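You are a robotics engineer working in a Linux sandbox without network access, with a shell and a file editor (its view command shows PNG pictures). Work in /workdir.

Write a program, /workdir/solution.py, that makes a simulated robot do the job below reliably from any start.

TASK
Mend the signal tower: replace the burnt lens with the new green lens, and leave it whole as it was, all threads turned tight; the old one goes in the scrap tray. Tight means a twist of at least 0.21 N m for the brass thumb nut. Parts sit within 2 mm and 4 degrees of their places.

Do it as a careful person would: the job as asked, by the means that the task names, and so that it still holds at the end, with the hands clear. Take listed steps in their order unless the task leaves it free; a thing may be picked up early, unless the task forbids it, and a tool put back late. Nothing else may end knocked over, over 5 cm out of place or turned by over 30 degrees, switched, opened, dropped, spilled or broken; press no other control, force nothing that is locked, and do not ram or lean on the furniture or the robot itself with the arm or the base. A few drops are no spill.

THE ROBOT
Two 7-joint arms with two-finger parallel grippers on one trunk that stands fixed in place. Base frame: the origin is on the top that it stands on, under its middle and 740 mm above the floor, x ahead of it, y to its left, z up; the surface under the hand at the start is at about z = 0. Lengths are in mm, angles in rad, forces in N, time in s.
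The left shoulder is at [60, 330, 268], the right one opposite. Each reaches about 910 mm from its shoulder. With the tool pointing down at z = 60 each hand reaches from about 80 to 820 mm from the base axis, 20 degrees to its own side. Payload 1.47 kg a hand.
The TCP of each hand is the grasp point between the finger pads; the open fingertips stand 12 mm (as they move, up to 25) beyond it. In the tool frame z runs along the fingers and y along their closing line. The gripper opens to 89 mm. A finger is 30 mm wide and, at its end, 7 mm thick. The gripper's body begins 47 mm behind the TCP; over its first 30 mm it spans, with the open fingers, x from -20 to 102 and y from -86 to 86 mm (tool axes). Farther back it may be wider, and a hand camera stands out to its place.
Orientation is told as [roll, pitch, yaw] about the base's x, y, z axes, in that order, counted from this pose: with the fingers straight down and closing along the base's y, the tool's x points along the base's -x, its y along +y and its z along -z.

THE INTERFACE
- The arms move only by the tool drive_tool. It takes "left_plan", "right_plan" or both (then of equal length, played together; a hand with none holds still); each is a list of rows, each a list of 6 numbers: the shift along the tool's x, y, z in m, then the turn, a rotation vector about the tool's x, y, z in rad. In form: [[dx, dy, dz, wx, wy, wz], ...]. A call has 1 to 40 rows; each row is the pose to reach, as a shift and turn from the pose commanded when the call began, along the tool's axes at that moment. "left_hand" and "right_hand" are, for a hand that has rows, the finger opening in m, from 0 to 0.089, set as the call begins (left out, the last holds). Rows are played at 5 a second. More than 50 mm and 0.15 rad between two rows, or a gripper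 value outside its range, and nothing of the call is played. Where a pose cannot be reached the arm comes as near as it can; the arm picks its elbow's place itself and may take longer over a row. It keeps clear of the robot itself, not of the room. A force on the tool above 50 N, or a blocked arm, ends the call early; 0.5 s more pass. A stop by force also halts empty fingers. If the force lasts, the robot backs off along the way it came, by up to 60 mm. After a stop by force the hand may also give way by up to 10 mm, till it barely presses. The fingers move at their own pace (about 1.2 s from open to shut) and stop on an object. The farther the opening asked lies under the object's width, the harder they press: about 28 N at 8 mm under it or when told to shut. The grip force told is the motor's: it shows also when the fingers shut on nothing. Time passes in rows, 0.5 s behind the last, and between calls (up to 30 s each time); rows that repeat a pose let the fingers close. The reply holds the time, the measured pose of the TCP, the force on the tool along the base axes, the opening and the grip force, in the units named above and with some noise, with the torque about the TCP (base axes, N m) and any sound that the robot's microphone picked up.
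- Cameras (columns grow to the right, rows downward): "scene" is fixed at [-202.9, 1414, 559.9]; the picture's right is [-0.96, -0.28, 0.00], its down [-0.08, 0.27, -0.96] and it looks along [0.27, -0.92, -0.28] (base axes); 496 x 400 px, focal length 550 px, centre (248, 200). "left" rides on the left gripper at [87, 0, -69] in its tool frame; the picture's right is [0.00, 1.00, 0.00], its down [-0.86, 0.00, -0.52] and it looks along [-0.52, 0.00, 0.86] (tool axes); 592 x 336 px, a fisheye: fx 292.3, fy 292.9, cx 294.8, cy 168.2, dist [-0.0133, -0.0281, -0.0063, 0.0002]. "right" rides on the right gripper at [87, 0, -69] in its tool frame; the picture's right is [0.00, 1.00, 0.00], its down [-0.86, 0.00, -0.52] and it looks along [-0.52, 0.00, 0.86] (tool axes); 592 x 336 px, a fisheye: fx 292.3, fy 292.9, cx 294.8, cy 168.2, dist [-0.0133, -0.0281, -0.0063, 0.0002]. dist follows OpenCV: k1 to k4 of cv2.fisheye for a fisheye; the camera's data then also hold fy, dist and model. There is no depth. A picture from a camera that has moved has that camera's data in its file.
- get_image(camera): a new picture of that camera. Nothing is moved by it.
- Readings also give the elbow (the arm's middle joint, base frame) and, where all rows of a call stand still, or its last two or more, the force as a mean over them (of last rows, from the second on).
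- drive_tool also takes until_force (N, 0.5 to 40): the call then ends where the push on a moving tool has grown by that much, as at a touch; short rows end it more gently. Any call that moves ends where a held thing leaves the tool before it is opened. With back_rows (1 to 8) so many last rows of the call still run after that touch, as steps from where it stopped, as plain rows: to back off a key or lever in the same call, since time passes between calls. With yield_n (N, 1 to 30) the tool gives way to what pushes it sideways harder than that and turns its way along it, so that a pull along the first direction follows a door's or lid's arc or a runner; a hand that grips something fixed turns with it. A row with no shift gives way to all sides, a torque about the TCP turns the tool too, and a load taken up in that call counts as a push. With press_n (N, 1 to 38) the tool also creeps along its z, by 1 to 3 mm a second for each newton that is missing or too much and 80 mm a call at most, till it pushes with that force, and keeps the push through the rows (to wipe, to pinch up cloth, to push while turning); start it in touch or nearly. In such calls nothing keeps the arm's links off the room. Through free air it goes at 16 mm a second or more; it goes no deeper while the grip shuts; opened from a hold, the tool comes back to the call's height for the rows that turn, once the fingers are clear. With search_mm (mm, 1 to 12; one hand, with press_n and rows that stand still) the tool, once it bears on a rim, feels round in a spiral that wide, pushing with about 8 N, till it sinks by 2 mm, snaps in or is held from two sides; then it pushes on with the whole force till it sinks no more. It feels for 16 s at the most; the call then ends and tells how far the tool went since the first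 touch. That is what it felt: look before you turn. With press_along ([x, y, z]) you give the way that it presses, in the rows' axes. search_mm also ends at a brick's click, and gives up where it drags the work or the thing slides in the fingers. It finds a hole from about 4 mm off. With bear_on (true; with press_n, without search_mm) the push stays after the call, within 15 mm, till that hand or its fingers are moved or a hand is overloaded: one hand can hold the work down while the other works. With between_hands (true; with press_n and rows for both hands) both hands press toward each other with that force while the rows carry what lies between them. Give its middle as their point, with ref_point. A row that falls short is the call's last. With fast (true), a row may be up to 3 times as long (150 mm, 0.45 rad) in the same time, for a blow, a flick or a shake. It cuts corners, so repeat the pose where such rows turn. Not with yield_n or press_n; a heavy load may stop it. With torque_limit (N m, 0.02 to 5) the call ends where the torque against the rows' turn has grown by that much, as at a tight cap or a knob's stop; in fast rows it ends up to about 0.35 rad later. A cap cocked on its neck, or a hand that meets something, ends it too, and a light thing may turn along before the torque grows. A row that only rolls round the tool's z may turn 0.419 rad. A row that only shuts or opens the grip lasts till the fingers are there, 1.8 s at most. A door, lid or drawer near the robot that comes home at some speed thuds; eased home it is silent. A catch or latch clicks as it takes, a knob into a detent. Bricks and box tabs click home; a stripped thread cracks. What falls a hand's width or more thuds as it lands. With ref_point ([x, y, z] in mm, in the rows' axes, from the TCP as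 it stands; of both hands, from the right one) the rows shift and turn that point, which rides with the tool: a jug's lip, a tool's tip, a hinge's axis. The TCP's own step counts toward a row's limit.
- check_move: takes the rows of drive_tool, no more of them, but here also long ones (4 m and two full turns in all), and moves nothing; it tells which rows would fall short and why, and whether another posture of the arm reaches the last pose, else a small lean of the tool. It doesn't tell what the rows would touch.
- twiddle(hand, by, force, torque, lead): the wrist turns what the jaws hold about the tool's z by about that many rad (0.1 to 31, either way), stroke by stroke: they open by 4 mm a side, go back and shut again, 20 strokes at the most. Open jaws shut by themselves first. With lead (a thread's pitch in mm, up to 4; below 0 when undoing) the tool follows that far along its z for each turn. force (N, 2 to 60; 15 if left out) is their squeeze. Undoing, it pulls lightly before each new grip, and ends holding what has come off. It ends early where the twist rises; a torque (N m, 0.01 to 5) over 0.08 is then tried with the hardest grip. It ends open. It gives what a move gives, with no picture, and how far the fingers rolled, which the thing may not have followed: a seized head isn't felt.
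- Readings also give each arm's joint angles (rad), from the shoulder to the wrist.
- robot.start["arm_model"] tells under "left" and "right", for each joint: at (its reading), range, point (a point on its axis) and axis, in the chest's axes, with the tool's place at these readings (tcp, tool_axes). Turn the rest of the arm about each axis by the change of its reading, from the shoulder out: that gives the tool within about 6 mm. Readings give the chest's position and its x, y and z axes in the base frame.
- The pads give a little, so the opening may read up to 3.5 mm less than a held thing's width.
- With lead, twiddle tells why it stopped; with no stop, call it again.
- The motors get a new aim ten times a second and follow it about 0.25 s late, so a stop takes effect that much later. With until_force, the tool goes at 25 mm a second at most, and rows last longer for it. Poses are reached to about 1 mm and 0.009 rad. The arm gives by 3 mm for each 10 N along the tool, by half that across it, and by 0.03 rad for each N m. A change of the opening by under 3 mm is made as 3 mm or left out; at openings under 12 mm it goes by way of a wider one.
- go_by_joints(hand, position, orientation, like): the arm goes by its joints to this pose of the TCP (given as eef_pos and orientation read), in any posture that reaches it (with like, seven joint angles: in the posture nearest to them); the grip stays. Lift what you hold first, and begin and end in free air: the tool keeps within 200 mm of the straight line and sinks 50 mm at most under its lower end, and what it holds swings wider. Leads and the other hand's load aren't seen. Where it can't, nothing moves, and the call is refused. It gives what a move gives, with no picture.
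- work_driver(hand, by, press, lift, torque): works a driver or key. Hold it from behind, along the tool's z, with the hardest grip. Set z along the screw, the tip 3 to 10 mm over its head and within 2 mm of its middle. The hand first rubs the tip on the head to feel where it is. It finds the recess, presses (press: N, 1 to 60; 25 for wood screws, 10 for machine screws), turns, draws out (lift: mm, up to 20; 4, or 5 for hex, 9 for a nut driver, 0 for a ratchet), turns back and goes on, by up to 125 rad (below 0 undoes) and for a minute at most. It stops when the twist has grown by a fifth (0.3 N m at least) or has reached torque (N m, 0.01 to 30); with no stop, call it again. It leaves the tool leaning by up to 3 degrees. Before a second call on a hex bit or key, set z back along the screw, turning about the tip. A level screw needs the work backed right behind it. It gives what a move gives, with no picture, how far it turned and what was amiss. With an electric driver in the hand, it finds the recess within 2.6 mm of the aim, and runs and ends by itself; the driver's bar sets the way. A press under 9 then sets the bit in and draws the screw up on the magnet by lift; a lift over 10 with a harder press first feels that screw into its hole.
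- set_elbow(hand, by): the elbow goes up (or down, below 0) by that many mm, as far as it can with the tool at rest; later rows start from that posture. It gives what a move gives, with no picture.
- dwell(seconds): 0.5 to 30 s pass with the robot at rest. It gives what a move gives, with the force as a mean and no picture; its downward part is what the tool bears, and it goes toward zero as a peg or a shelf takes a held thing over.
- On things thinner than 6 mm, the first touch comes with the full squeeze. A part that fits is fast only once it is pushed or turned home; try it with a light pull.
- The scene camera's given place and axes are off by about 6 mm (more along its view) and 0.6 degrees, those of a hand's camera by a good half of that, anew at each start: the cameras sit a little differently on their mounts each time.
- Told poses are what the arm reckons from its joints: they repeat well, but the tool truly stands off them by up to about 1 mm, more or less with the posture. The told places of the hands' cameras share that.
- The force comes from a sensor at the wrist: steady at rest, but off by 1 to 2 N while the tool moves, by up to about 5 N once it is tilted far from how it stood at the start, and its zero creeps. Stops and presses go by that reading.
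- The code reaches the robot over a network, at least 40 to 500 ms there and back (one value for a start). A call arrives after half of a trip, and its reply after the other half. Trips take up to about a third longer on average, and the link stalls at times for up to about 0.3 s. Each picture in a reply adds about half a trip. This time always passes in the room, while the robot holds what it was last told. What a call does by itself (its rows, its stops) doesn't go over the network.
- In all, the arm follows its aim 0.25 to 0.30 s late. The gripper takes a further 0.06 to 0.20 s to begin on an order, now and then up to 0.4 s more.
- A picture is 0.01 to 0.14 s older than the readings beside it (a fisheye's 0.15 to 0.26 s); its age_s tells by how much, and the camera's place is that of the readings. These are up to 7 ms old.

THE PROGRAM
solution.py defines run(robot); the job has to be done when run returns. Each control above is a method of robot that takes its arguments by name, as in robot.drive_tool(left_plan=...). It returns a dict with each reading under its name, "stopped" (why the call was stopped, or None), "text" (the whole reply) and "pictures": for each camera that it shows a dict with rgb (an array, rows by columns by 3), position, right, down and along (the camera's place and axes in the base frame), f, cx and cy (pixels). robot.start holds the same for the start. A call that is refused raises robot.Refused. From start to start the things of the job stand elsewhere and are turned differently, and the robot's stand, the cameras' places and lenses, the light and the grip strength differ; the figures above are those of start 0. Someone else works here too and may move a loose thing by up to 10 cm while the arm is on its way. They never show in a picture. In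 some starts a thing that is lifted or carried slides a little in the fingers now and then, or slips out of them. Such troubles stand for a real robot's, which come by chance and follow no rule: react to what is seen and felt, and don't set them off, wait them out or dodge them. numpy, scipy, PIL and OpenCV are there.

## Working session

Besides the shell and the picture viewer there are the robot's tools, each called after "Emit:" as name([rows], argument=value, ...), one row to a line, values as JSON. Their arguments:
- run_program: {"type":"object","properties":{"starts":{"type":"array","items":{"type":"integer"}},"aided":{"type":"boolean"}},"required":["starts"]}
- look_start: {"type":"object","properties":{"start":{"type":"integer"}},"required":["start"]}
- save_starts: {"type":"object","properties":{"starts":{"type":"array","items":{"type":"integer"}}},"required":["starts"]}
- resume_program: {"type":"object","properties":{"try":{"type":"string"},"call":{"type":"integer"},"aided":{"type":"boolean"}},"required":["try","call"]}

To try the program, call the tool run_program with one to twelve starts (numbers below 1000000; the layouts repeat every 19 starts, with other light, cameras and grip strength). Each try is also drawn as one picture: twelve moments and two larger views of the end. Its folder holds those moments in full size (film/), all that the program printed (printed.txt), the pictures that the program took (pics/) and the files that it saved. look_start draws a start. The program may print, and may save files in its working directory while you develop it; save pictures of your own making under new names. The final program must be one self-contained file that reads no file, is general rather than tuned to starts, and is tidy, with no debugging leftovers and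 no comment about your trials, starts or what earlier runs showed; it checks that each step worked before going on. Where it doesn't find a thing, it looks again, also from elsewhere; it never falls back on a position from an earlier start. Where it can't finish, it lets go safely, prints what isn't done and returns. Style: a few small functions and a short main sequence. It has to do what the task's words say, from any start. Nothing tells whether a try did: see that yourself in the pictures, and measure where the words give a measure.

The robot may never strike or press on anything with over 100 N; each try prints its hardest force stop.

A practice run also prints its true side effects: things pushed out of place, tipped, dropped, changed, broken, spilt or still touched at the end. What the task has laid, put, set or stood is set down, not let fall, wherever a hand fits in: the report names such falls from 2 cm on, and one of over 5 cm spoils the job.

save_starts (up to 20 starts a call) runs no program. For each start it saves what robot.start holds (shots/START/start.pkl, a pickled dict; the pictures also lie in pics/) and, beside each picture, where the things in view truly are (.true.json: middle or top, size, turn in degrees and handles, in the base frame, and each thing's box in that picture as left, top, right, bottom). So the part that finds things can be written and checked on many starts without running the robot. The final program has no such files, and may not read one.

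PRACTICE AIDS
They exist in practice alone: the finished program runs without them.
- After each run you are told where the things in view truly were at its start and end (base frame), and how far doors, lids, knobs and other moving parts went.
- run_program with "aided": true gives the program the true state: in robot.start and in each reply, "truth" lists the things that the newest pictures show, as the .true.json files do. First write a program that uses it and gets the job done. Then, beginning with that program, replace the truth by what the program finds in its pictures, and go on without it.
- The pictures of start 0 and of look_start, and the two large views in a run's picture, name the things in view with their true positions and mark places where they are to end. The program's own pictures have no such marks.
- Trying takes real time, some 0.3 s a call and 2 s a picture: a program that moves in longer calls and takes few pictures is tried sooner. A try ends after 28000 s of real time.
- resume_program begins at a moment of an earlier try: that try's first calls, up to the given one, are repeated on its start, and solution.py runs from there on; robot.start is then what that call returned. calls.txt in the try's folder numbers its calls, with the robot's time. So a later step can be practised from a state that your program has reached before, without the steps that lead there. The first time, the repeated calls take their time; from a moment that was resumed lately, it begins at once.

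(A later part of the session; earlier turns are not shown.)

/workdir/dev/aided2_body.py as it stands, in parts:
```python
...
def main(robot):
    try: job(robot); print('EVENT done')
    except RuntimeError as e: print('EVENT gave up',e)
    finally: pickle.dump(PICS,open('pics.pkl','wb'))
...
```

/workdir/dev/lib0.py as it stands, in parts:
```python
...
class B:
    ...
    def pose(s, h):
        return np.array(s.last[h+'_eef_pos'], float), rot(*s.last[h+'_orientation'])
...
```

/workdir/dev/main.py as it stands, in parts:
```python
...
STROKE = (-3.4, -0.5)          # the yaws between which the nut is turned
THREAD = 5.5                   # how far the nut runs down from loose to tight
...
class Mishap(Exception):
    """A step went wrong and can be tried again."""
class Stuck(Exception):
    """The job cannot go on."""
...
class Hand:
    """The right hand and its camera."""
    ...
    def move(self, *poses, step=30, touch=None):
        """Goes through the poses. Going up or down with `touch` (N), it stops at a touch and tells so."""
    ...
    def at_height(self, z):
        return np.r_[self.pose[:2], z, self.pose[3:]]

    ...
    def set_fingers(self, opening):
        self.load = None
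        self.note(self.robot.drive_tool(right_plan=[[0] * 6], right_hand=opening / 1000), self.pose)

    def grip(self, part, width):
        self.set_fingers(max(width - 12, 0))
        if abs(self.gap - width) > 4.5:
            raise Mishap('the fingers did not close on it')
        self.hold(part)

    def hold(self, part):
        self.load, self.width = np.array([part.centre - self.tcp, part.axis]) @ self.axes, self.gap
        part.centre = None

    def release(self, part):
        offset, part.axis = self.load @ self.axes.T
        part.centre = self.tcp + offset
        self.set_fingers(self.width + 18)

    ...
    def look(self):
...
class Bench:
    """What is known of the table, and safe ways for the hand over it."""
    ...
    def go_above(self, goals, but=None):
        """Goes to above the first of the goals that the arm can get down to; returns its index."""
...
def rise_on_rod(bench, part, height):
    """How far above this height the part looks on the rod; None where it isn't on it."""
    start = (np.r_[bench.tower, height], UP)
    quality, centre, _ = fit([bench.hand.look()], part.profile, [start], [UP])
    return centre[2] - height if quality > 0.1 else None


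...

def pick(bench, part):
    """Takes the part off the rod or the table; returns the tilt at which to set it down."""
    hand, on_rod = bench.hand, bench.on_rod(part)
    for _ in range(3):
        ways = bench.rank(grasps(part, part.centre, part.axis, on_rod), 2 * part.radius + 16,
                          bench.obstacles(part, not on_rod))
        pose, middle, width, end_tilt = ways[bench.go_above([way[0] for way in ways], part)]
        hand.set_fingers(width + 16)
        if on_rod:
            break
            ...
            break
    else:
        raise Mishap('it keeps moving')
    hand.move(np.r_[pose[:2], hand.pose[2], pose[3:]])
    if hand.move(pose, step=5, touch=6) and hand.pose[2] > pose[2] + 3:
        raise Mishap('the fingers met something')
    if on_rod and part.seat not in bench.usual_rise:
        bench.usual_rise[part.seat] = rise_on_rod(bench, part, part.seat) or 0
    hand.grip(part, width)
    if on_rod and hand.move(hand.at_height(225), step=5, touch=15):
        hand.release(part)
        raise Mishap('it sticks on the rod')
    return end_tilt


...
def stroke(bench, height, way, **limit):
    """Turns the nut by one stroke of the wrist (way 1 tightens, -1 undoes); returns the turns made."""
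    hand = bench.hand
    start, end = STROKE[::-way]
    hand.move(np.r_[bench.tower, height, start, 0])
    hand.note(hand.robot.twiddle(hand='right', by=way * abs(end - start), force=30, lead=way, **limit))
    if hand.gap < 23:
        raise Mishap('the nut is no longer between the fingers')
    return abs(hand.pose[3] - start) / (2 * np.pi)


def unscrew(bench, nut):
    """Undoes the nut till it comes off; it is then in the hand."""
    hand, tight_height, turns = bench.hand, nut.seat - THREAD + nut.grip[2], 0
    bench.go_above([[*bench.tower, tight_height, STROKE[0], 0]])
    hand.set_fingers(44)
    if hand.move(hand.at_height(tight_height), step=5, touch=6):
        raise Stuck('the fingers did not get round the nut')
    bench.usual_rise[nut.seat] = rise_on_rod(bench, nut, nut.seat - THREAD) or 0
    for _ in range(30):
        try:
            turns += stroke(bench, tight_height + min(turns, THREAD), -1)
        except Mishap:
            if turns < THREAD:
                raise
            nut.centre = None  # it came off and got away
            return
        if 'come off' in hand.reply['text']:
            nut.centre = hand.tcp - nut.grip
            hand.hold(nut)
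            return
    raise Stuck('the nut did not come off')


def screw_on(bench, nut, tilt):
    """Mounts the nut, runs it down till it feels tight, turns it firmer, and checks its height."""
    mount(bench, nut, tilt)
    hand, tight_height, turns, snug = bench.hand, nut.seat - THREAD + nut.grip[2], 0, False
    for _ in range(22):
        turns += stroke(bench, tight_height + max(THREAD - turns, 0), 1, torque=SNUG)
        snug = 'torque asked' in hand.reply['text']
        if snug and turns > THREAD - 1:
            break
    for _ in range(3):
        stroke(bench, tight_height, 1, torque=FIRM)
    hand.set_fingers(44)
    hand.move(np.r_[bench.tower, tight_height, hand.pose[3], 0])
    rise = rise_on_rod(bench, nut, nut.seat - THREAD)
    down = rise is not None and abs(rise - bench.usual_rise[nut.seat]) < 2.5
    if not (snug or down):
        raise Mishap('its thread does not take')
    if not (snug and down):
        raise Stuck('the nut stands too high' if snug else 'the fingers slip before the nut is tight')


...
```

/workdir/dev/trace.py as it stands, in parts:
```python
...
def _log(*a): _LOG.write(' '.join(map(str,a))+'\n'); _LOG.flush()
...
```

View /workdir/runs/033_start163/film.png

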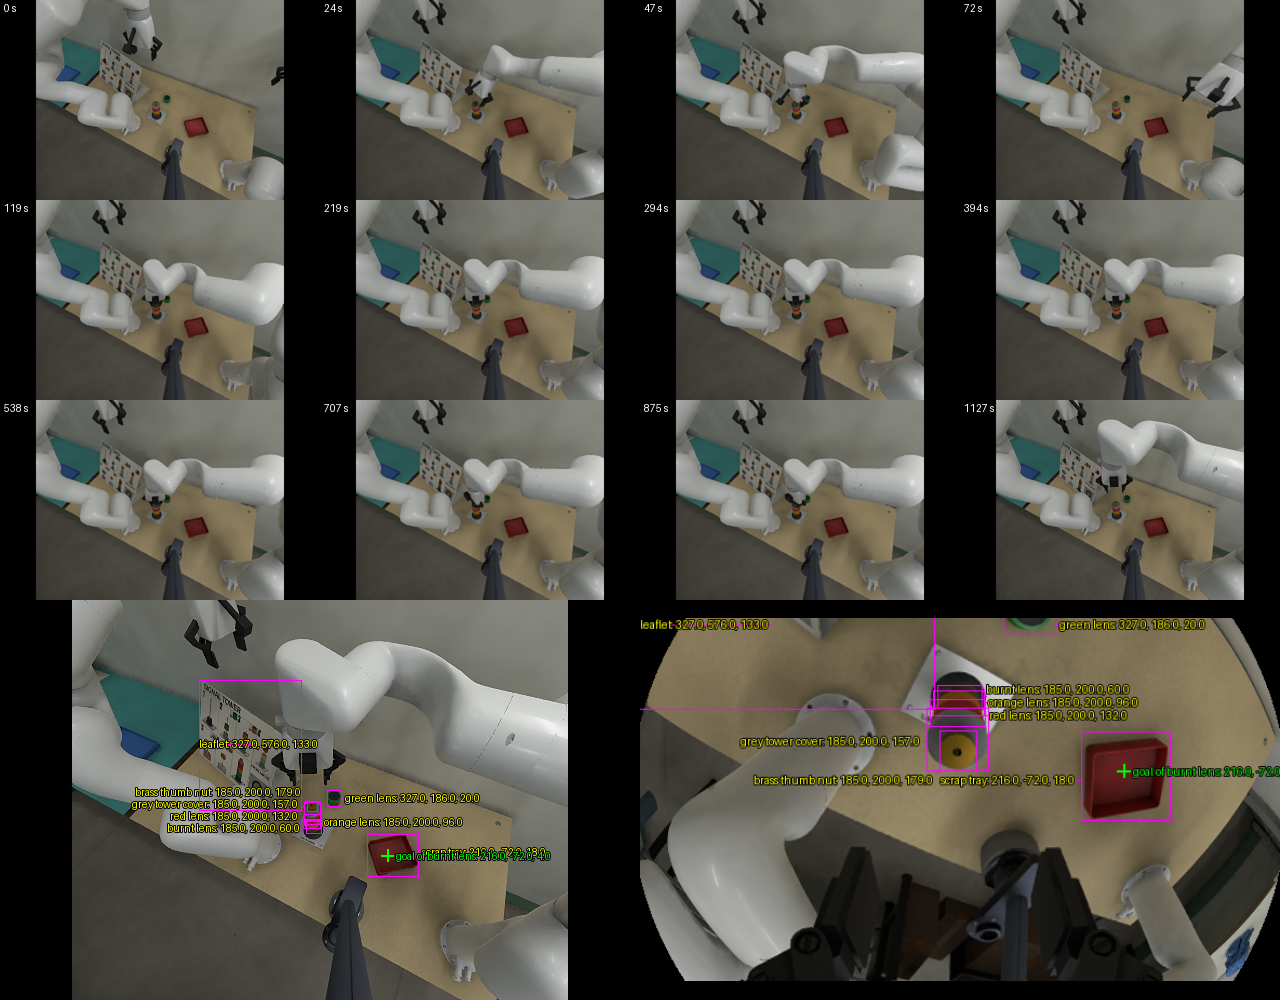

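```bash
cd /workdir; grep -v -E "^(left_|chest|head)" runs/036_start163/log.txt | cut -c1-420 | head -40; grep -E "^#" runs/036_start163/log.txt | cut -c1-200; grep -h "twidd" runs/034_start163/log.txt | head -14 | cut -c1-150
```

```text
time_s: 496.1
right_eef_pos: [185.0, 199.9, 194.6]
right_orientation: [0.002, 0.002, -2.63]
right_wrist_force: [-0.1, 0.0, 0.0]
right_mean force: [-0.07, 0.0, 0.01]
right_torque: [0.01, -0.05, 0.0]
right_finger_gap: 41.5
right_finger_force: 0.0
right_joint angles: [0.922, 0.305, 0.471, 1.787, -0.159, 1.087, 0.935]
right_elbow: [121.0, -210.0, 532.8]
fingers rolled: -2.897
strokes: 5
#1 twidd by=-2.9 force=30 lead=-1 | [184.8 199.2 194. ] [ 0.    0.01 -1.85] F [-0.4, 0.4, -0.3] gap 41.3 q [ 0.8  0.3  0.6  1.8 -0.2  1.1  0.2] t 523.9
     | fingers rolled: -2.897
     | strokes: 3
time_s: 523.9
right_eef_pos: [184.8, 199.2, 194.0]
right_orientation: [0.0, 0.005, -1.85]
right_wrist_force: [-0.4, 0.4, -0.3]
right_mean force: [-0.35, 0.32, -0.19]
right_torque: [-0.06, -0.08, 0.0]
right_finger_gap: 41.3
right_finger_force: 0.0
right_joint angles: [0.827, 0.314, 0.576, 1.798, -0.194, 1.08, 0.182]
right_elbow: [129.0, -212.9, 533.2]
fingers rolled: -2.897
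strokes: 3
#2 drive plan=13 | [184.9 199.2 194. ] [-0.    0.    2.89] F [-0.4, 0.1, 0.2] gap 41.3 q [ 1.   0.3  0.4  1.8 -0.1  1.1  1.7] t 527.1
#3 twidd by=-2.9 force=30 lead=-1 | [185.6 199.6 194.3] [ 0.   -0.01  2.62] F [-0.5, 1.0, 0.3] gap 41.3 q [ 1.   0.3  0.4  1.8 -0.1  1.1  1.9] t 567.1
     | fingers rolled: -2.897
     | strokes: 5
time_s: 567.1
right_eef_pos: [185.6, 199.6, 194.3]
right_orientation: [0.002, -0.005, 2.616]
right_wrist_force: [-0.5, 1.0, 0.3]
right_mean force: [-0.54, 0.75, 0.34]
right_torque: [-0.15, -0.11, 0.0]
right_finger_gap: 41.3
right_finger_force: 0.1
right_joint angles: [1.023, 0.291, 0.351, 1.791, -0.106, 1.08, 1.936]
#1 twidd by=-2.9 force=30 lead=-1 | [184.8 199.2 194. ] [ 0.    0.01 -1.85] F [-0.4, 0.4, -0.3] gap 41.3 q [ 0.8  0.3  0.6  1.8 -0.2  1.1  0.2] t 523.9
#2 drive plan=13 | [184.9 199.2 194. ] [-0.    0.    2.89] F [-0.4, 0.1, 0.2] gap 41.3 q [ 1.   0.3  0.4  1.8 -0.1  1.1  1.7] t 527.1
#3 twidd by=-2.9 force=30 lead=-1 | [185.6 199.6 194.3] [ 0.   -0.01  2.62] F [-0.5, 1.0, 0.3] gap 41.3 q [ 1.   0.3  0.4  1.8 -0.1  1.1  1.9] t 567.1
#4 drive plan=3 | [184.9 199.2 194.3] [-0.   -0.    2.88] F [-0.3, 0.5, 0.2] gap 41.3 q [ 1.   0.3  0.4  1.8 -0.1  1.1  1.7] t 568.4
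#5 twidd by=-2.9 force=30 lead=-1 | [184.9 199.8 194.2] [ 0.   -0.   -2.64] F [-0.8, 0.4, 0.4] gap 41.5 q [ 0.9  0.3  0.5  1.8 -0.2  1.1  0.9] t 607.7
#7 pic 0
#80 twidd by=-2.9 force=30 lead=-1 | [184.3 199.4 193.3] [-0.01 -0.   -2.6 ] F [0.1, 0.4, 0.0] gap 42.0 q [ 1.7  0.3 -0.4  1.8  0.1  1.1  0.7] t 119.2
#82 twidd by=-2.9 force=30 lead=-1 | [184.8 199.6 193.5] [ 0.   0.  -2.6] F [0.1, -0.1, -0.3] gap 42.5 q [ 1.5  0.3 -0.2  1.8  0.1  1.1  0.8] t 144.6
#84 twidd by=-2.9 force=30 lead=-1 | [185.6 200.2 193.6] [ 0.   -0.01 -2.6 ] F [-0.2, -0.3, -0.1] gap 41.5 q [ 1.3  0.3 -0.   1.8  0.   1.1  0.8] t 16
#86 twidd by=-2.9 force=30 lead=-1 | [185.3 200.  193.7] [-0.    0.   -2.59] F [0.0, 0.0, 0.1] gap 41.5 q [ 1.2  0.3  0.1  1.8 -0.   1.1  0.8] t 194.9
#88 twidd by=-2.9 force=30 lead=-1 | [185.5 200.1 193.4] [ 0.  -0.  -2.6] F [0.0, 0.5, 0.1] gap 41.5 q [ 1.1  0.3  0.2  1.8 -0.1  1.1  0.8] t 219.7
#90 twidd by=-2.9 force=30 lead=-1 | [185.1 199.9 194.4] [ 0.  -0.  -2.6] F [0.0, 0.0, -0.3] gap 41.3 q [ 1.1  0.3  0.3  1.8 -0.1  1.1  0.9] t 244.3
#92 twidd by=-2.9 force=30 lead=-1 | [184.  199.3 194.8] [ 0.   -0.01 -2.6 ] F [-0.3, 0.0, -0.2] gap 41.5 q [ 1.   0.3  0.3  1.8 -0.1  1.1  0.9] t 269
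#94 twidd by=-2.9 force=30 lead=-1 | [184.7 199.9 194.8] [ 0.   -0.01 -2.6 ] F [-0.3, -0.3, -0.2] gap 41.3 q [ 1.   0.3  0.4  1.8 -0.1  1.1  0.9] t 29
#96 twidd by=-2.9 force=30 lead=-1 | [185.1 199.8 194.7] [-0.   -0.01 -2.59] F [-0.3, -0.5, -0.4] gap 41.5 q [ 1.   0.3  0.4  1.8 -0.1  1.1  0.9] t 31
#98 twidd by=-2.9 force=30 lead=-1 | [184.3 199.4 195. ] [ 0.   0.  -2.6] F [-0.3, -0.1, -0.5] gap 41.3 q [ 1.   0.3  0.4  1.8 -0.1  1.1  0.9] t 344.1
#100 twidd by=-2.9 force=30 lead=-1 | [185.5 200.  194.1] [ 0.   -0.01 -2.59] F [0.0, 0.0, -0.5] gap 41.5 q [ 0.9  0.3  0.4  1.8 -0.1  1.1  0.9] t 368
#102 twidd by=-2.9 force=30 lead=-1 | [185.6 200.  194.2] [ 0.   -0.01 -2.6 ] F [-0.1, 0.2, -0.3] gap 41.5 q [ 0.9  0.3  0.5  1.8 -0.1  1.1  0.9] t 39
#104 twidd by=-2.9 force=30 lead=-1 | [184.1 199.2 194.9] [ 0.   -0.01 -2.6 ] F [-0.3, 0.1, -0.3] gap 41.5 q [ 0.9  0.3  0.5  1.8 -0.1  1.1  0.9] t 41
#106 twidd by=-2.9 force=30 lead=-1 | [185.  199.4 199.3] [ 0.   -0.   -1.48] F [-0.1, 0.2, -0.8] gap 27.1 q [ 0.8  0.3  0.6  1.8 -0.2  1.1 -0.2] t 42
```

```bash
cd /workdir; cat > /tmp/p163.py <<'E'

def probe(robot):
    b=Bench(Hand(robot)); h=b.hand; nut=b.parts[0]
    _log([k for k in robot.start if not k.startswith('left')])
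    b.tower=np.array([184.9,199.8])
    stroke(b,198.5,-1)
    if 'come off' in h.reply['text']: return
    h.move(np.r_[b.tower,198.5,-1,0])
    nut.centre=np.r_[b.tower,179]
    h.grip(nut,27.6)
    for z in (200,202,205,210,225): h.move(h.at_height(z),step=5,touch=15)
    h.look()
E
cat dev/main.py dev/trace.py /tmp/p163.py > solution.py
```

```text
(no output)
```

Emit:
resume_program(try="033_start163", call=108, aided=true)

```text
start 163: the program ran to its end; ended at 527 s after 11 calls; force stops 0; side effects: st nut is still touched; picture: runs/037_start163/film.png
truly, at the start (base frame, mm): green lens middle [327.0, 186.0, 20.0], turned 175.0 degrees; orange lens middle [185.0, 200.0, 96.0], turned -90.0 degrees; red lens middle [185.0, 200.0, 132.0], turned -90.0 degrees; grey tower cover middle [185.0, 200.0, 157.0], turned -90.0 degrees; brass thumb nut middle [185.0, 200.0, 173.0], turned -90.0 degrees; burnt lens middle [185.0, 200.0, 60.0], turned -90.0 degrees; scrap tray top [216.0, -72.0, 4.0], turned -52.0 degrees
truly, at the end (base frame, mm): green lens middle [327.0, 186.0, 20.0], turned 175.0 degrees; orange lens middle [185.0, 200.0, 96.0], turned -90.0 degrees; red lens middle [185.0, 200.0, 132.0], turned -90.0 degrees; grey tower cover middle [185.0, 200.0, 157.0], turned -90.0 degrees; brass thumb nut middle [185.0, 200.0, 205.0], turned 19.0 degrees; burnt lens middle [185.0, 200.0, 60.0], turned -90.0 degrees; scrap tray top [216.0, -72.0, 4.0], turned -52.0 degrees; scrap tray middle [216.0, -72.0, 18.0], turned -52.0 degrees; leaflet middle [327.0, 576.0, 133.0], turned -105.0 degrees
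```

```bash
cd /workdir; cut -c1-420 runs/037_start163/log.txt
```

```text
['stopped', 'text', 'time_s', 'right_eef_pos', 'right_orientation', 'right_wrist_force', 'right_mean force', 'right_torque', 'right_finger_gap', 'right_finger_force', 'right_joint angles', 'right_elbow', 'chest position', 'chest axes', 'head pan, tilt', 'fingers rolled', 'strokes', 'truth', 'pictures', 'arm_model']
#1 drive plan=7 | [185.4 199.9 198.8] [0.   0.   2.88] F [-0.3, -0.2, -0.3] gap 41.5 q [ 1.   0.3  0.4  1.8 -0.1  1.1  1.7] t 498.2
#2 twidd by=-2.9 force=30 lead=-1 | [185.2 199.8 199.3] [ 0.    0.01 -0.53] F [-0.5, 0.3, -0.1] gap 41.5 q [ 0.7  0.4  0.8  1.8 -0.3  1.1 -1.1] t 517.7
     | fingers rolled: -2.897
     | strokes: 3
#3 drive plan=4 | [184.5 200.  199. ] [-0. -0. -1.] F [-0.3, 0.2, 0.1] gap 41.5 q [ 0.7  0.3  0.7  1.8 -0.2  1.1 -0.6] t 519.1
#4 drive plan=1 hand=0.016 | [184.9 200.1 199. ] [-0. -0. -1.] F [0.6, 0.9, 0.2] gap 27.1 q [ 0.7  0.3  0.7  1.8 -0.2  1.1 -0.6] t 520.6
#5 drive plan=1 until_force=15 | [184.9 200.1 199. ] [-0. -0. -1.] F [0.0, 1.1, -1.9] gap 27.1 q [ 0.7  0.3  0.7  1.8 -0.2  1.1 -0.6] t 521.4
#6 drive plan=1 until_force=15 | [185.  199.4 201.7] [ 0.    0.01 -1.  ] F [-0.1, -0.2, -0.8] gap 27.1 q [ 0.7  0.3  0.7  1.8 -0.2  1.1 -0.6] t 522.5
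#7 drive plan=1 until_force=15 | [184.9 200.2 205.9] [ 0.  0. -1.] F [-0.6, 0.1, -0.5] gap 27.1 q [ 0.7  0.3  0.7  1.8 -0.2  1.1 -0.6] t 523.3
#8 drive plan=1 until_force=15 | [184.7 199.5 210.4] [ 0. -0. -1.] F [-0.4, 0.6, -0.5] gap 27.1 q [ 0.7  0.3  0.7  1.8 -0.2  1.1 -0.6] t 524.1
#9 drive plan=3 until_force=15 | [185.  199.7 225.2] [ 0. -0. -1.] F [-0.4, 0.6, -0.5] gap 27.1 q [ 0.7  0.3  0.7  1.7 -0.2  1.2 -0.7] t 525.4
#11 pic 0
```

```bash
cd /workdir; cat > /tmp/tw.py <<'E'
import re,glob,sys,numpy as np
for d in sorted(glob.glob(sys.argv[1])):
    try: L=open(d+'/log.txt').read()
    except: continue
    B=re.findall(r'#\d+ twidd by=(-?[\d.]+)(.*?)\| \[([^\]]*)\] \[([^\]]*)\].*?t ([\d.]+)\n((?:     \|.*\n)*)',L)
    un=[];ti=[];yu=[];yt=[];z=None;end=''
    for by,k,p,o,t,tx in B:
        r=float(re.search(r'rolled: (-?[\d.]+)',tx).group(1)); yaw=float(o.split()[2]); yaw=yaw-2*np.pi*(yaw>0.5)
        if float(by)<0: un.append(-r); yu.append(abs(yaw+3.4)); z=p.split()[2]
        elif '0.23' in k: ti.append(r); yt.append(abs(yaw+0.5))
        else: end+=' %.2f%s'%(r,'T' if 'torque asked' in tx else 's' if 'slip' in tx else '?')
    print(d[5:],'undo n=%d rolled %.2f yaw %.2f z %s| tighten n=%d rolled %.2f yaw %.2f |'%(len(un),sum(un)/6.283,sum(yu)/6.283,z,len(ti),sum(ti)/6.283,sum(yt)/6.283),end)
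E
python /tmp/tw.py 'runs/0[23][1248]_*' | tail -34; grep -A4 "torque=0.34" runs/034_start163/log.txt | cut -c1-250 | head -12;  grep -A4 "torque=0.23" runs/034_start163/log.txt | cut -c1-250 | tail -6
```

```text
024_start81 undo n=14 rolled 6.46 yaw 6.46 z 203.5| tighten n=0 rolled 0.00 yaw 0.00 |  2.90? 2.90? 2.90? 2.90? 2.90? 2.90? 2.90? 2.90? 2.90? 2.90? 2.90? 2.90? 2.90? 0.17T 2.90? 2.90? 2.90? 2.90? 2.90? 0.51T 2.90? 2.90? 2.90? 0.17T 0.54T
024_start82 undo n=18 rolled 8.30 yaw 8.30 z 202.9| tighten n=0 rolled 0.00 yaw 0.00 |  2.90? 2.90? 2.90? 2.90? 2.90? 2.90? 2.90? 2.90? 2.90? 2.90? 2.90? 2.90? 2.90? 2.90? 2.90? 2.90? 2.90? 2.90? 2.90? 2.90? 2.90? 2.90? 2.90? 2.90?
024_start83 undo n=14 rolled 6.46 yaw 6.46 z 204.3| tighten n=0 rolled 0.00 yaw 0.00 |  2.90? 2.90? 2.90? 2.90? 2.90? 2.90? 2.90? 2.90? 2.90? 2.90? 2.90? 2.90? 2.90? 2.90? 2.90? 0.02T 0.02T
024_start89 undo n=14 rolled 6.46 yaw 6.46 z 204.2| tighten n=0 rolled 0.00 yaw 0.00 |  2.90? 2.90? 2.90? 2.90? 2.90? 2.90? 2.90? 2.90? 2.90? 2.90? 2.90? 2.90? 2.90? 2.90? 2.90? 2.90? 2.90? 2.90? 2.90? 2.90? 2.90? 2.90? 2.90? 2.90? 2.90? 2.90? 2.90? 2.90? 2.90? 2.90? 2.90? 2.90? 2.90? 2.90? 2.90? 2.90? 2.90? 2.90? 2.90? 2.90? 2.90? 2.90? 2.90? 2.90? 2.90? 2.90? 2.90? 2.90? 2.90? 2.90? 2.90? 2.90? 2.90? 2.90? 2.90? 2.90? 2.90? 2.90? 2.90? 2.90? 2.90? 2.90? 2.90? 2.90? 2.90? 2.90? 2.90? 2.90? 2.90? 2.90? 2.90? 2.90? 2.90? 2.90? 2.90? 2.90? 2.90? 2.90? 2.90? 2.90? 2.90? 2.90? 2.90? 2.90? 2.90? 2.90? 2.90? 2.90? 2.90? 2.90? 2.90? 2.90? 2.90? 2.90? 2.90? 2.90?
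024_start90 undo n=17 rolled 7.84 yaw 7.83 z 203.7| tighten n=0 rolled 0.00 yaw 0.00 |  2.90? 2.90? 2.90? 2.90? 2.90? 2.90? 2.90? 2.90? 2.90? 2.90? 2.90? 2.90? 2.90? 0.58T 2.90? 2.90? 2.90? 2.69T 2.90? 2.90? 0.79T 0.80T
024_start91 undo n=14 rolled 6.46 yaw 6.46 z 203.6| tighten n=0 rolled 0.00 yaw 0.00 |  2.90? 2.90? 2.90? 2.90? 2.90? 2.90? 2.90? 2.90? 2.90? 2.90? 2.90? 2.90? 2.90? 2.90? 2.90? 2.90? 2.90? 2.90? 2.90? 2.90? 2.90? 2.90? 2.90? 2.90?
024_start92 undo n=14 rolled 6.46 yaw 6.47 z 204.| tighten n=0 rolled 0.00 yaw 0.00 |  2.90? 2.90? 2.90? 2.90? 2.90? 2.90? 2.90? 2.90? 2.90? 2.90? 2.90? 2.90? 2.90? 0.17T 0.02T
024_start94 undo n=17 rolled 7.84 yaw 7.83 z 204.2| tighten n=0 rolled 0.00 yaw 0.00 |  2.90? 2.90? 2.90? 2.90? 2.90? 2.90? 2.90? 2.90? 2.90? 2.90? 2.90? 2.90? 2.90? 0.66T 2.90? 2.90? 2.90? 2.90? 0.52T 2.15T
028_start114 undo n=15 rolled 6.92 yaw 6.92 z 203.7| tighten n=14 rolled 6.04 yaw 6.08 |  2.90? 2.90? 2.90?
028_start117 undo n=25 rolled 11.53 yaw 11.52 z 203.1| tighten n=14 rolled 6.00 yaw 6.04 |  0.30T 0.04T 2.90?
028_start121 undo n=14 rolled 6.46 yaw 6.46 z 203.7| tighten n=14 rolled 6.00 yaw 6.05 |  2.90? 2.90? 2.90?
028_start126 undo n=14 rolled 6.46 yaw 6.46 z 203.7| tighten n=14 rolled 6.04 yaw 6.07 |  2.90? 2.90? 0.02T
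028_start127 undo n=14 rolled 6.46 yaw 6.47 z 203.9| tighten n=14 rolled 6.00 yaw 6.04 |  2.90? 0.02T 0.02T
028_start129 undo n=15 rolled 6.92 yaw 6.93 z 204.3| tighten n=14 rolled 6.00 yaw 6.05 |  0.19T 0.30T 0.30T
028_start131 undo n=14 rolled 6.46 yaw 6.46 z 204.3| tighten n=14 rolled 6.00 yaw 6.04 |  2.90? 0.02T 0.37T
031_start106 undo n=14 rolled 6.46 yaw 6.46 z 203.1| tighten n=0 rolled 0.00 yaw 0.00 | 
031_start107 undo n=14 rolled 6.46 yaw 6.47 z 203.5| tighten n=14 rolled 6.00 yaw 6.05 |  2.90? 2.90? 2.90?
031_start134 undo n=15 rolled 6.92 yaw 6.93 z 203.3| tighten n=0 rolled 0.00 yaw 0.00 | 
031_start137 undo n=15 rolled 6.92 yaw 6.93 z 203.2| tighten n=14 rolled 6.00 yaw 6.05 |  0.02T 0.02T 0.28T
031_start138 undo n=14 rolled 6.46 yaw 6.47 z 204.3| tighten n=0 rolled 0.00 yaw 0.00 | 
031_start139 undo n=14 rolled 6.46 yaw 6.47 z 203.7| tighten n=0 rolled 0.00 yaw 0.00 | 
031_start141 undo n=16 rolled 7.38 yaw 7.38 z 203.9| tighten n=14 rolled 6.04 yaw 6.08 |  2.90? 2.90? 2.90?
031_start143 undo n=14 rolled 6.46 yaw 6.47 z 203.5| tighten n=14 rolled 6.08 yaw 5.69 |  2.90? 2.90? 2.90?
031_start147 undo n=14 rolled 6.46 yaw 6.45 z 204.3| tighten n=0 rolled 0.00 yaw 0.00 | 
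031_start96 undo n=16 rolled 7.38 yaw 7.38 z 203.1| tighten n=14 rolled 6.08 yaw 6.03 |  0.89T 0.37T 2.90?
032_start106 undo n=14 rolled 6.46 yaw 6.46 z 203.6| tighten n=0 rolled 0.00 yaw 0.00 | 
032_start134 undo n=14 rolled 6.46 yaw 6.46 z 203.1| tighten n=14 rolled 6.00 yaw 6.05 |  2.90? 2.90? 0.80T
032_start138 undo n=14 rolled 6.46 yaw 6.46 z 203.6| tighten n=0 rolled 0.00 yaw 0.00 | 
032_start139 undo n=14 rolled 6.46 yaw 6.47 z 203.9| tighten n=14 rolled 6.00 yaw 6.04 |  2.90? 2.90? 0.02T
032_start147 undo n=14 rolled 6.46 yaw 6.45 z 203.5| tighten n=0 rolled 0.00 yaw 0.00 | 
032_start148 undo n=14 rolled 6.46 yaw 6.46 z 203.6| tighten n=14 rolled 6.02 yaw 6.07 |  2.90? 2.90? 2.90?
032_start149 undo n=14 rolled 6.46 yaw 6.46 z 203.4| tighten n=14 rolled 6.04 yaw 6.09 |  2.90? 0.49T 0.75T
032_start151 undo n=22 rolled 10.14 yaw 10.15 z 203.| tighten n=14 rolled 6.04 yaw 6.08 |  0.02T 2.90? 0.65T
034_start163 undo n=14 rolled 6.30 yaw 1.97 z 199.3| tighten n=14 rolled 6.00 yaw 7.05 |  0.58T 2.90? 2.90?
#352 twidd by=2.9 force=30 lead=1 torque=0.34 | [185.  199.8 191.1] [ 0.    0.   -1.56] F [-0.8, 0.9, 1.0] gap 42.5 q [ 0.8  0.3  0.6  1.8 -0.2  1.1 -0.1] t 995.8
     | fingers rolled: 0.576
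     | strokes: 2
     | stopped: the twist at the wrist rose to the torque asked for
#353 drive plan=9 | [185.5 200.4 192.1] [ 0.   0.  -1.1] F [-0.9, 0.8, 1.0] gap 42.5 q [ 0.7  0.3  0.7  1.8 -0.2  1.1 -0.5] t 997.4
--
#354 twidd by=2.9 force=30 lead=1 torque=0.34 | [185.9 199.1 190.9] [-0.   -0.    2.27] F [-1.1, 0.6, 1.1] gap 41.3 q [ 1.1  0.3  0.3  1.8 -0.1  1.1  2.3] t 1016.6
     | fingers rolled: 2.897
     | strokes: 3
#355 drive plan=15 | [185.  199.7 192.7] [ 0.01 -0.   -2.26] F [-0.9, 0.7, 0.9] gap 41.3 q [ 0.9  0.3  0.5  1.8 -0.2  1.1  0.6] t 1020.2
#356 drive plan=15 | [185.1 200.1 192.7] [-0.   -0.01 -1.1 ] F [-1.5, 0.4, 1.0] gap 41.3 q [ 0.7  0.4  0.7  1.8 -0.2  1.1 -0.5] t 1023.1
--
--
#350 twidd by=2.9 force=30 lead=1 torque=0.23 | [185.1 199.7 192.7] [ 0.    0.   -1.36] F [-0.9, 0.7, 0.8] gap 41.5 q [ 0.8  0.3  0.6  1.8 -0.2  1.1 -0.3] t 979.6
     | fingers rolled: 0.017
     | strokes: 2
     | stopped: the twist at the wrist rose to the torque asked for
#351 drive plan=8 | [184.5 200.2 192.4] [ 0.    0.   -1.09] F [-0.8, 0.7, 0.7] gap 41.5 q [ 0.7  0.3  0.7  1.8 -0.2  1.1 -0.5] t 981.1
```

```bash
cd /workdir; python - <<'E'
s=open('dev/main.py').read()
def rep(a,b):
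    global s
    assert s.count(a)==1,(s.count(a),a)
    s=s.replace(a,b)
rep('''    hand.grip(part, width)
    if on_rod and hand.move(hand.at_height(225), step=5, touch=15):
        hand.release(part)
        raise Mishap('it sticks on the rod')
    return end_tilt
''','''    hand.grip(part, width)
    if on_rod and not draw_off(hand, part):
        raise Mishap('it sticks on the rod')
    return end_tilt
''')
rep('''def pick(bench, part):
''','''def draw_off(hand, part):
    """Draws the held part up off the rod, or lets go if it sticks; tells whether it came."""
    sticks = hand.move(hand.at_height(225), step=5, touch=15)
    if sticks:
        hand.release(part)
    return not sticks


def pick(bench, part):
''')
rep('''    return abs(hand.pose[3] - start) / (2 * np.pi)
''','''    return abs(hand.reply['fingers rolled']) / (2 * np.pi)
''')
a=s.index('def unscrew'); b=s.index('def screw_on')
s=s[:a]+'''def came_off(hand, nut, turns):
    """Whether the hand holds the nut free of its thread; one that should be by now is given a pull."""
    nut.centre = hand.tcp - nut.grip
    if 'come off' in hand.reply['text']:
        hand.hold(nut)
    elif turns > THREAD + 1.3:
        hand.grip(nut, 2 * nut.radius)
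        draw_off(hand, nut)
    return hand.load is not None


def unscrew(bench, nut):
    """Undoes the nut till it comes off."""
    hand, tight_height, turns = bench.hand, nut.seat - THREAD + nut.grip[2], 0
    bench.go_above([[*bench.tower, tight_height, STROKE[0], 0]])
    hand.set_fingers(44)
    if hand.move(hand.at_height(tight_height), step=5, touch=6):
        raise Stuck('the fingers did not get round the nut')
    bench.usual_rise[nut.seat] = rise_on_rod(bench, nut, nut.seat - THREAD) or 0
    for _ in range(30):
        try:
            turns += stroke(bench, tight_height + min(turns, THREAD), -1)
            if came_off(hand, nut, turns):
                return
        except Mishap:
            if turns < THREAD:
                raise
            nut.centre = None  # it came off and got away
            return
    raise Stuck('the nut did not come off')


'''+s[b:]
open('dev/main.py','w').write(s)
E
cat > /tmp/p163.py <<'E'

def probe(robot):
    b=Bench(Hand(robot)); h=b.hand; nut=b.parts[0]
    b.tower=np.array([184.9,199.8]); z=h.tcp[2]
    for k in range(7):
        stroke(b,min(196.8+0.46*k,198.5),-1)
        _log('came off',came_off(h,nut,9))
        if h.load is not None: break
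    h.look()
E
cat dev/main.py dev/trace.py /tmp/p163.py > solution.py
```

```text
(no output)
```

Emit:
resume_program(try="033_start163", call=96, aided=true)

```text
start 163: the program ran to its end; ended at 441 s after 25 calls; force stops 0; side effects: st nut is still touched; picture: runs/038_start163/film.png
truly, at the start (base frame, mm): green lens middle [327.0, 186.0, 20.0], turned 175.0 degrees; orange lens middle [185.0, 200.0, 96.0], turned -90.0 degrees; red lens middle [185.0, 200.0, 132.0], turned -90.0 degrees; grey tower cover middle [185.0, 200.0, 157.0], turned -90.0 degrees; brass thumb nut middle [185.0, 200.0, 173.0], turned -90.0 degrees; burnt lens middle [185.0, 200.0, 60.0], turned -90.0 degrees; scrap tray top [216.0, -72.0, 4.0], turned -52.0 degrees
truly, at the end (base frame, mm): green lens middle [327.0, 186.0, 20.0], turned 175.0 degrees; orange lens middle [185.0, 200.0, 96.0], turned -90.0 degrees; red lens middle [185.0, 200.0, 132.0], turned -90.0 degrees; grey tower cover middle [185.0, 200.0, 157.0], turned -90.0 degrees; brass thumb nut middle [185.0, 200.0, 184.0], turned 34.0 degrees; burnt lens middle [185.0, 200.0, 60.0], turned -90.0 degrees; scrap tray top [216.0, -72.0, 4.0], turned -52.0 degrees; scrap tray middle [216.0, -72.0, 18.0], turned -52.0 degrees; leaflet middle [327.0, 576.0, 133.0], turned -105.0 degrees
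```

```bash
cd /workdir; cut -c1-200 runs/038_start163/log.txt | sed -E 's/ q \[.*\]//'
```

```text
#1 drive plan=7 | [184.7 199.9 197. ] [-0.    0.    2.88] F [0.1, -0.2, -0.1] gap 41.5 t 321.1
#2 twidd by=-2.9 force=30 lead=-1 | [185.7 200.  197.4] [-0.01 -0.01 -2.6 ] F [-0.4, -0.2, -0.7] gap 41.5 t 343.9
     | fingers rolled: -2.897
     | strokes: 3
#3 drive plan=1 hand=0.016 | [185.7 200.  197.5] [-0.   -0.01 -2.6 ] F [-0.3, 0.0, -0.6] gap 27.6 t 345.4
#4 drive plan=6 until_force=15 | [184.7 199.5 201.7] [-0.   -0.01 -2.59] F [-2.1, -4.8, 5.4] gap 27.1 t 346.7
     | stopped in row 4 (right hand): TOUCH; the commanded pose now lies on the row's line, as far along as the tool got
#5 drive plan=1 hand=0.046 | [184.7 199.4 201.7] [-0.   -0.01 -2.59] F [0.0, -0.3, -0.5] gap 45.6 t 348.8
came off False
#6 drive plan=7 | [184.8 200.5 193.4] [0.   0.   2.88] F [-0.8, -0.4, -0.6] gap 45.6 t 350.8
#7 twidd by=-2.9 force=30 lead=-1 | [185.4 199.8 194.6] [ 0.  -0.  -2.6] F [-0.4, 0.0, -0.5] gap 41.5 t 373.8
     | fingers rolled: -2.897
     | strokes: 3
#8 drive plan=1 hand=0.016 | [185.4 199.8 194.6] [ 0.  -0.  -2.6] F [-0.2, 0.2, -0.5] gap 28.1 t 375.3
#9 drive plan=7 until_force=15 | [184.8 199.8 195.9] [ 0.   -0.01 -2.6 ] F [-1.0, -2.2, 2.2] gap 28.1 t 376.6
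     | stopped in row 4 (right hand): TOUCH; the commanded pose now lies on the row's line, as far along as the tool got
#10 drive plan=1 hand=0.046 | [185.  199.7 194.7] [ 0.   -0.01 -2.6 ] F [-0.3, 0.0, -0.2] gap 45.6 t 377.8
came off False
#11 drive plan=7 | [184.5 199.7 196.7] [ 0.   -0.    2.89] F [-0.1, -0.1, -0.5] gap 45.6 t 379.8
#12 twidd by=-2.9 force=30 lead=-1 | [184.7 199.8 196.9] [ 0.   -0.01 -2.6 ] F [-0.4, -0.1, -0.6] gap 41.3 t 402.8
     | fingers rolled: -2.897
     | strokes: 3
#13 drive plan=1 hand=0.016 | [184.7 199.8 196.9] [ 0.   -0.01 -2.6 ] F [-0.4, 0.2, -0.6] gap 27.1 t 404.3
#14 drive plan=6 until_force=15 | [184.7 199.8 197. ] [ 0.   -0.01 -2.6 ] F [-0.4, 0.6, -0.5] gap 27.1 t 405.5
     | stopped in row 3 (right hand): TOUCH; the commanded pose now lies on the row's line, as far along as the tool got
#15 drive plan=1 hand=0.045 | [184.7 199.7 197. ] [ 0.   -0.01 -2.6 ] F [-0.4, 0.1, -0.6] gap 45.1 t 407.0
came off False
#16 drive plan=7 | [185.5 200.  198. ] [0.   0.   2.88] F [-0.4, 0.3, -0.5] gap 45.1 t 409.0
#17 twidd by=-2.9 force=30 lead=-1 | [184.8 200.  198.2] [ 0.   0.  -0.5] F [-0.5, -0.1, -0.2] gap 41.5 t 420.6
     | fingers rolled: -2.897
     | strokes: 2
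#18 drive plan=1 hand=0.016 | [184.8 200.  198.2] [ 0.   0.  -0.5] F [-0.1, 0.0, -0.3] gap 27.6 t 422.0
#19 drive plan=6 until_force=15 | [184.8 200.  198.2] [ 0.   0.  -0.5] F [-0.1, -0.1, 0.1] gap 27.6 t 423.3
     | stopped in row 3 (right hand): TOUCH; the commanded pose now lies on the row's line, as far along as the tool got
#20 drive plan=1 hand=0.046 | [184.9 200.  198.3] [ 0.   0.  -0.5] F [-0.2, -0.1, -0.1] gap 45.6 t 424.5
came off False
#21 drive plan=13 | [185.3 199.5 198.6] [-0.    0.   -2.01] F [0.1, 0.4, -0.1] gap 45.6 t 427.7
#22 drive plan=12 | [184.8 200.1 198.3] [0.   0.   2.88] F [-0.2, -0.3, -0.4] gap 45.6 t 430.8
#23 twidd by=-2.9 force=30 lead=-1 | [184.7 199.4 202.9] [ 0.   0.  -1.3] F [-0.3, 0.2, -0.4] gap 27.6 t 439.4
     | fingers rolled: -2.094
     | strokes: 2
     | stopped: it has come off its thread and is still held
came off True
#25 pic 0
```

```bash
cd /workdir; cp dev/main.py dev/main_039.py; cat dev/main.py dev/trace.py > solution.py
```

```text
(no output)
```

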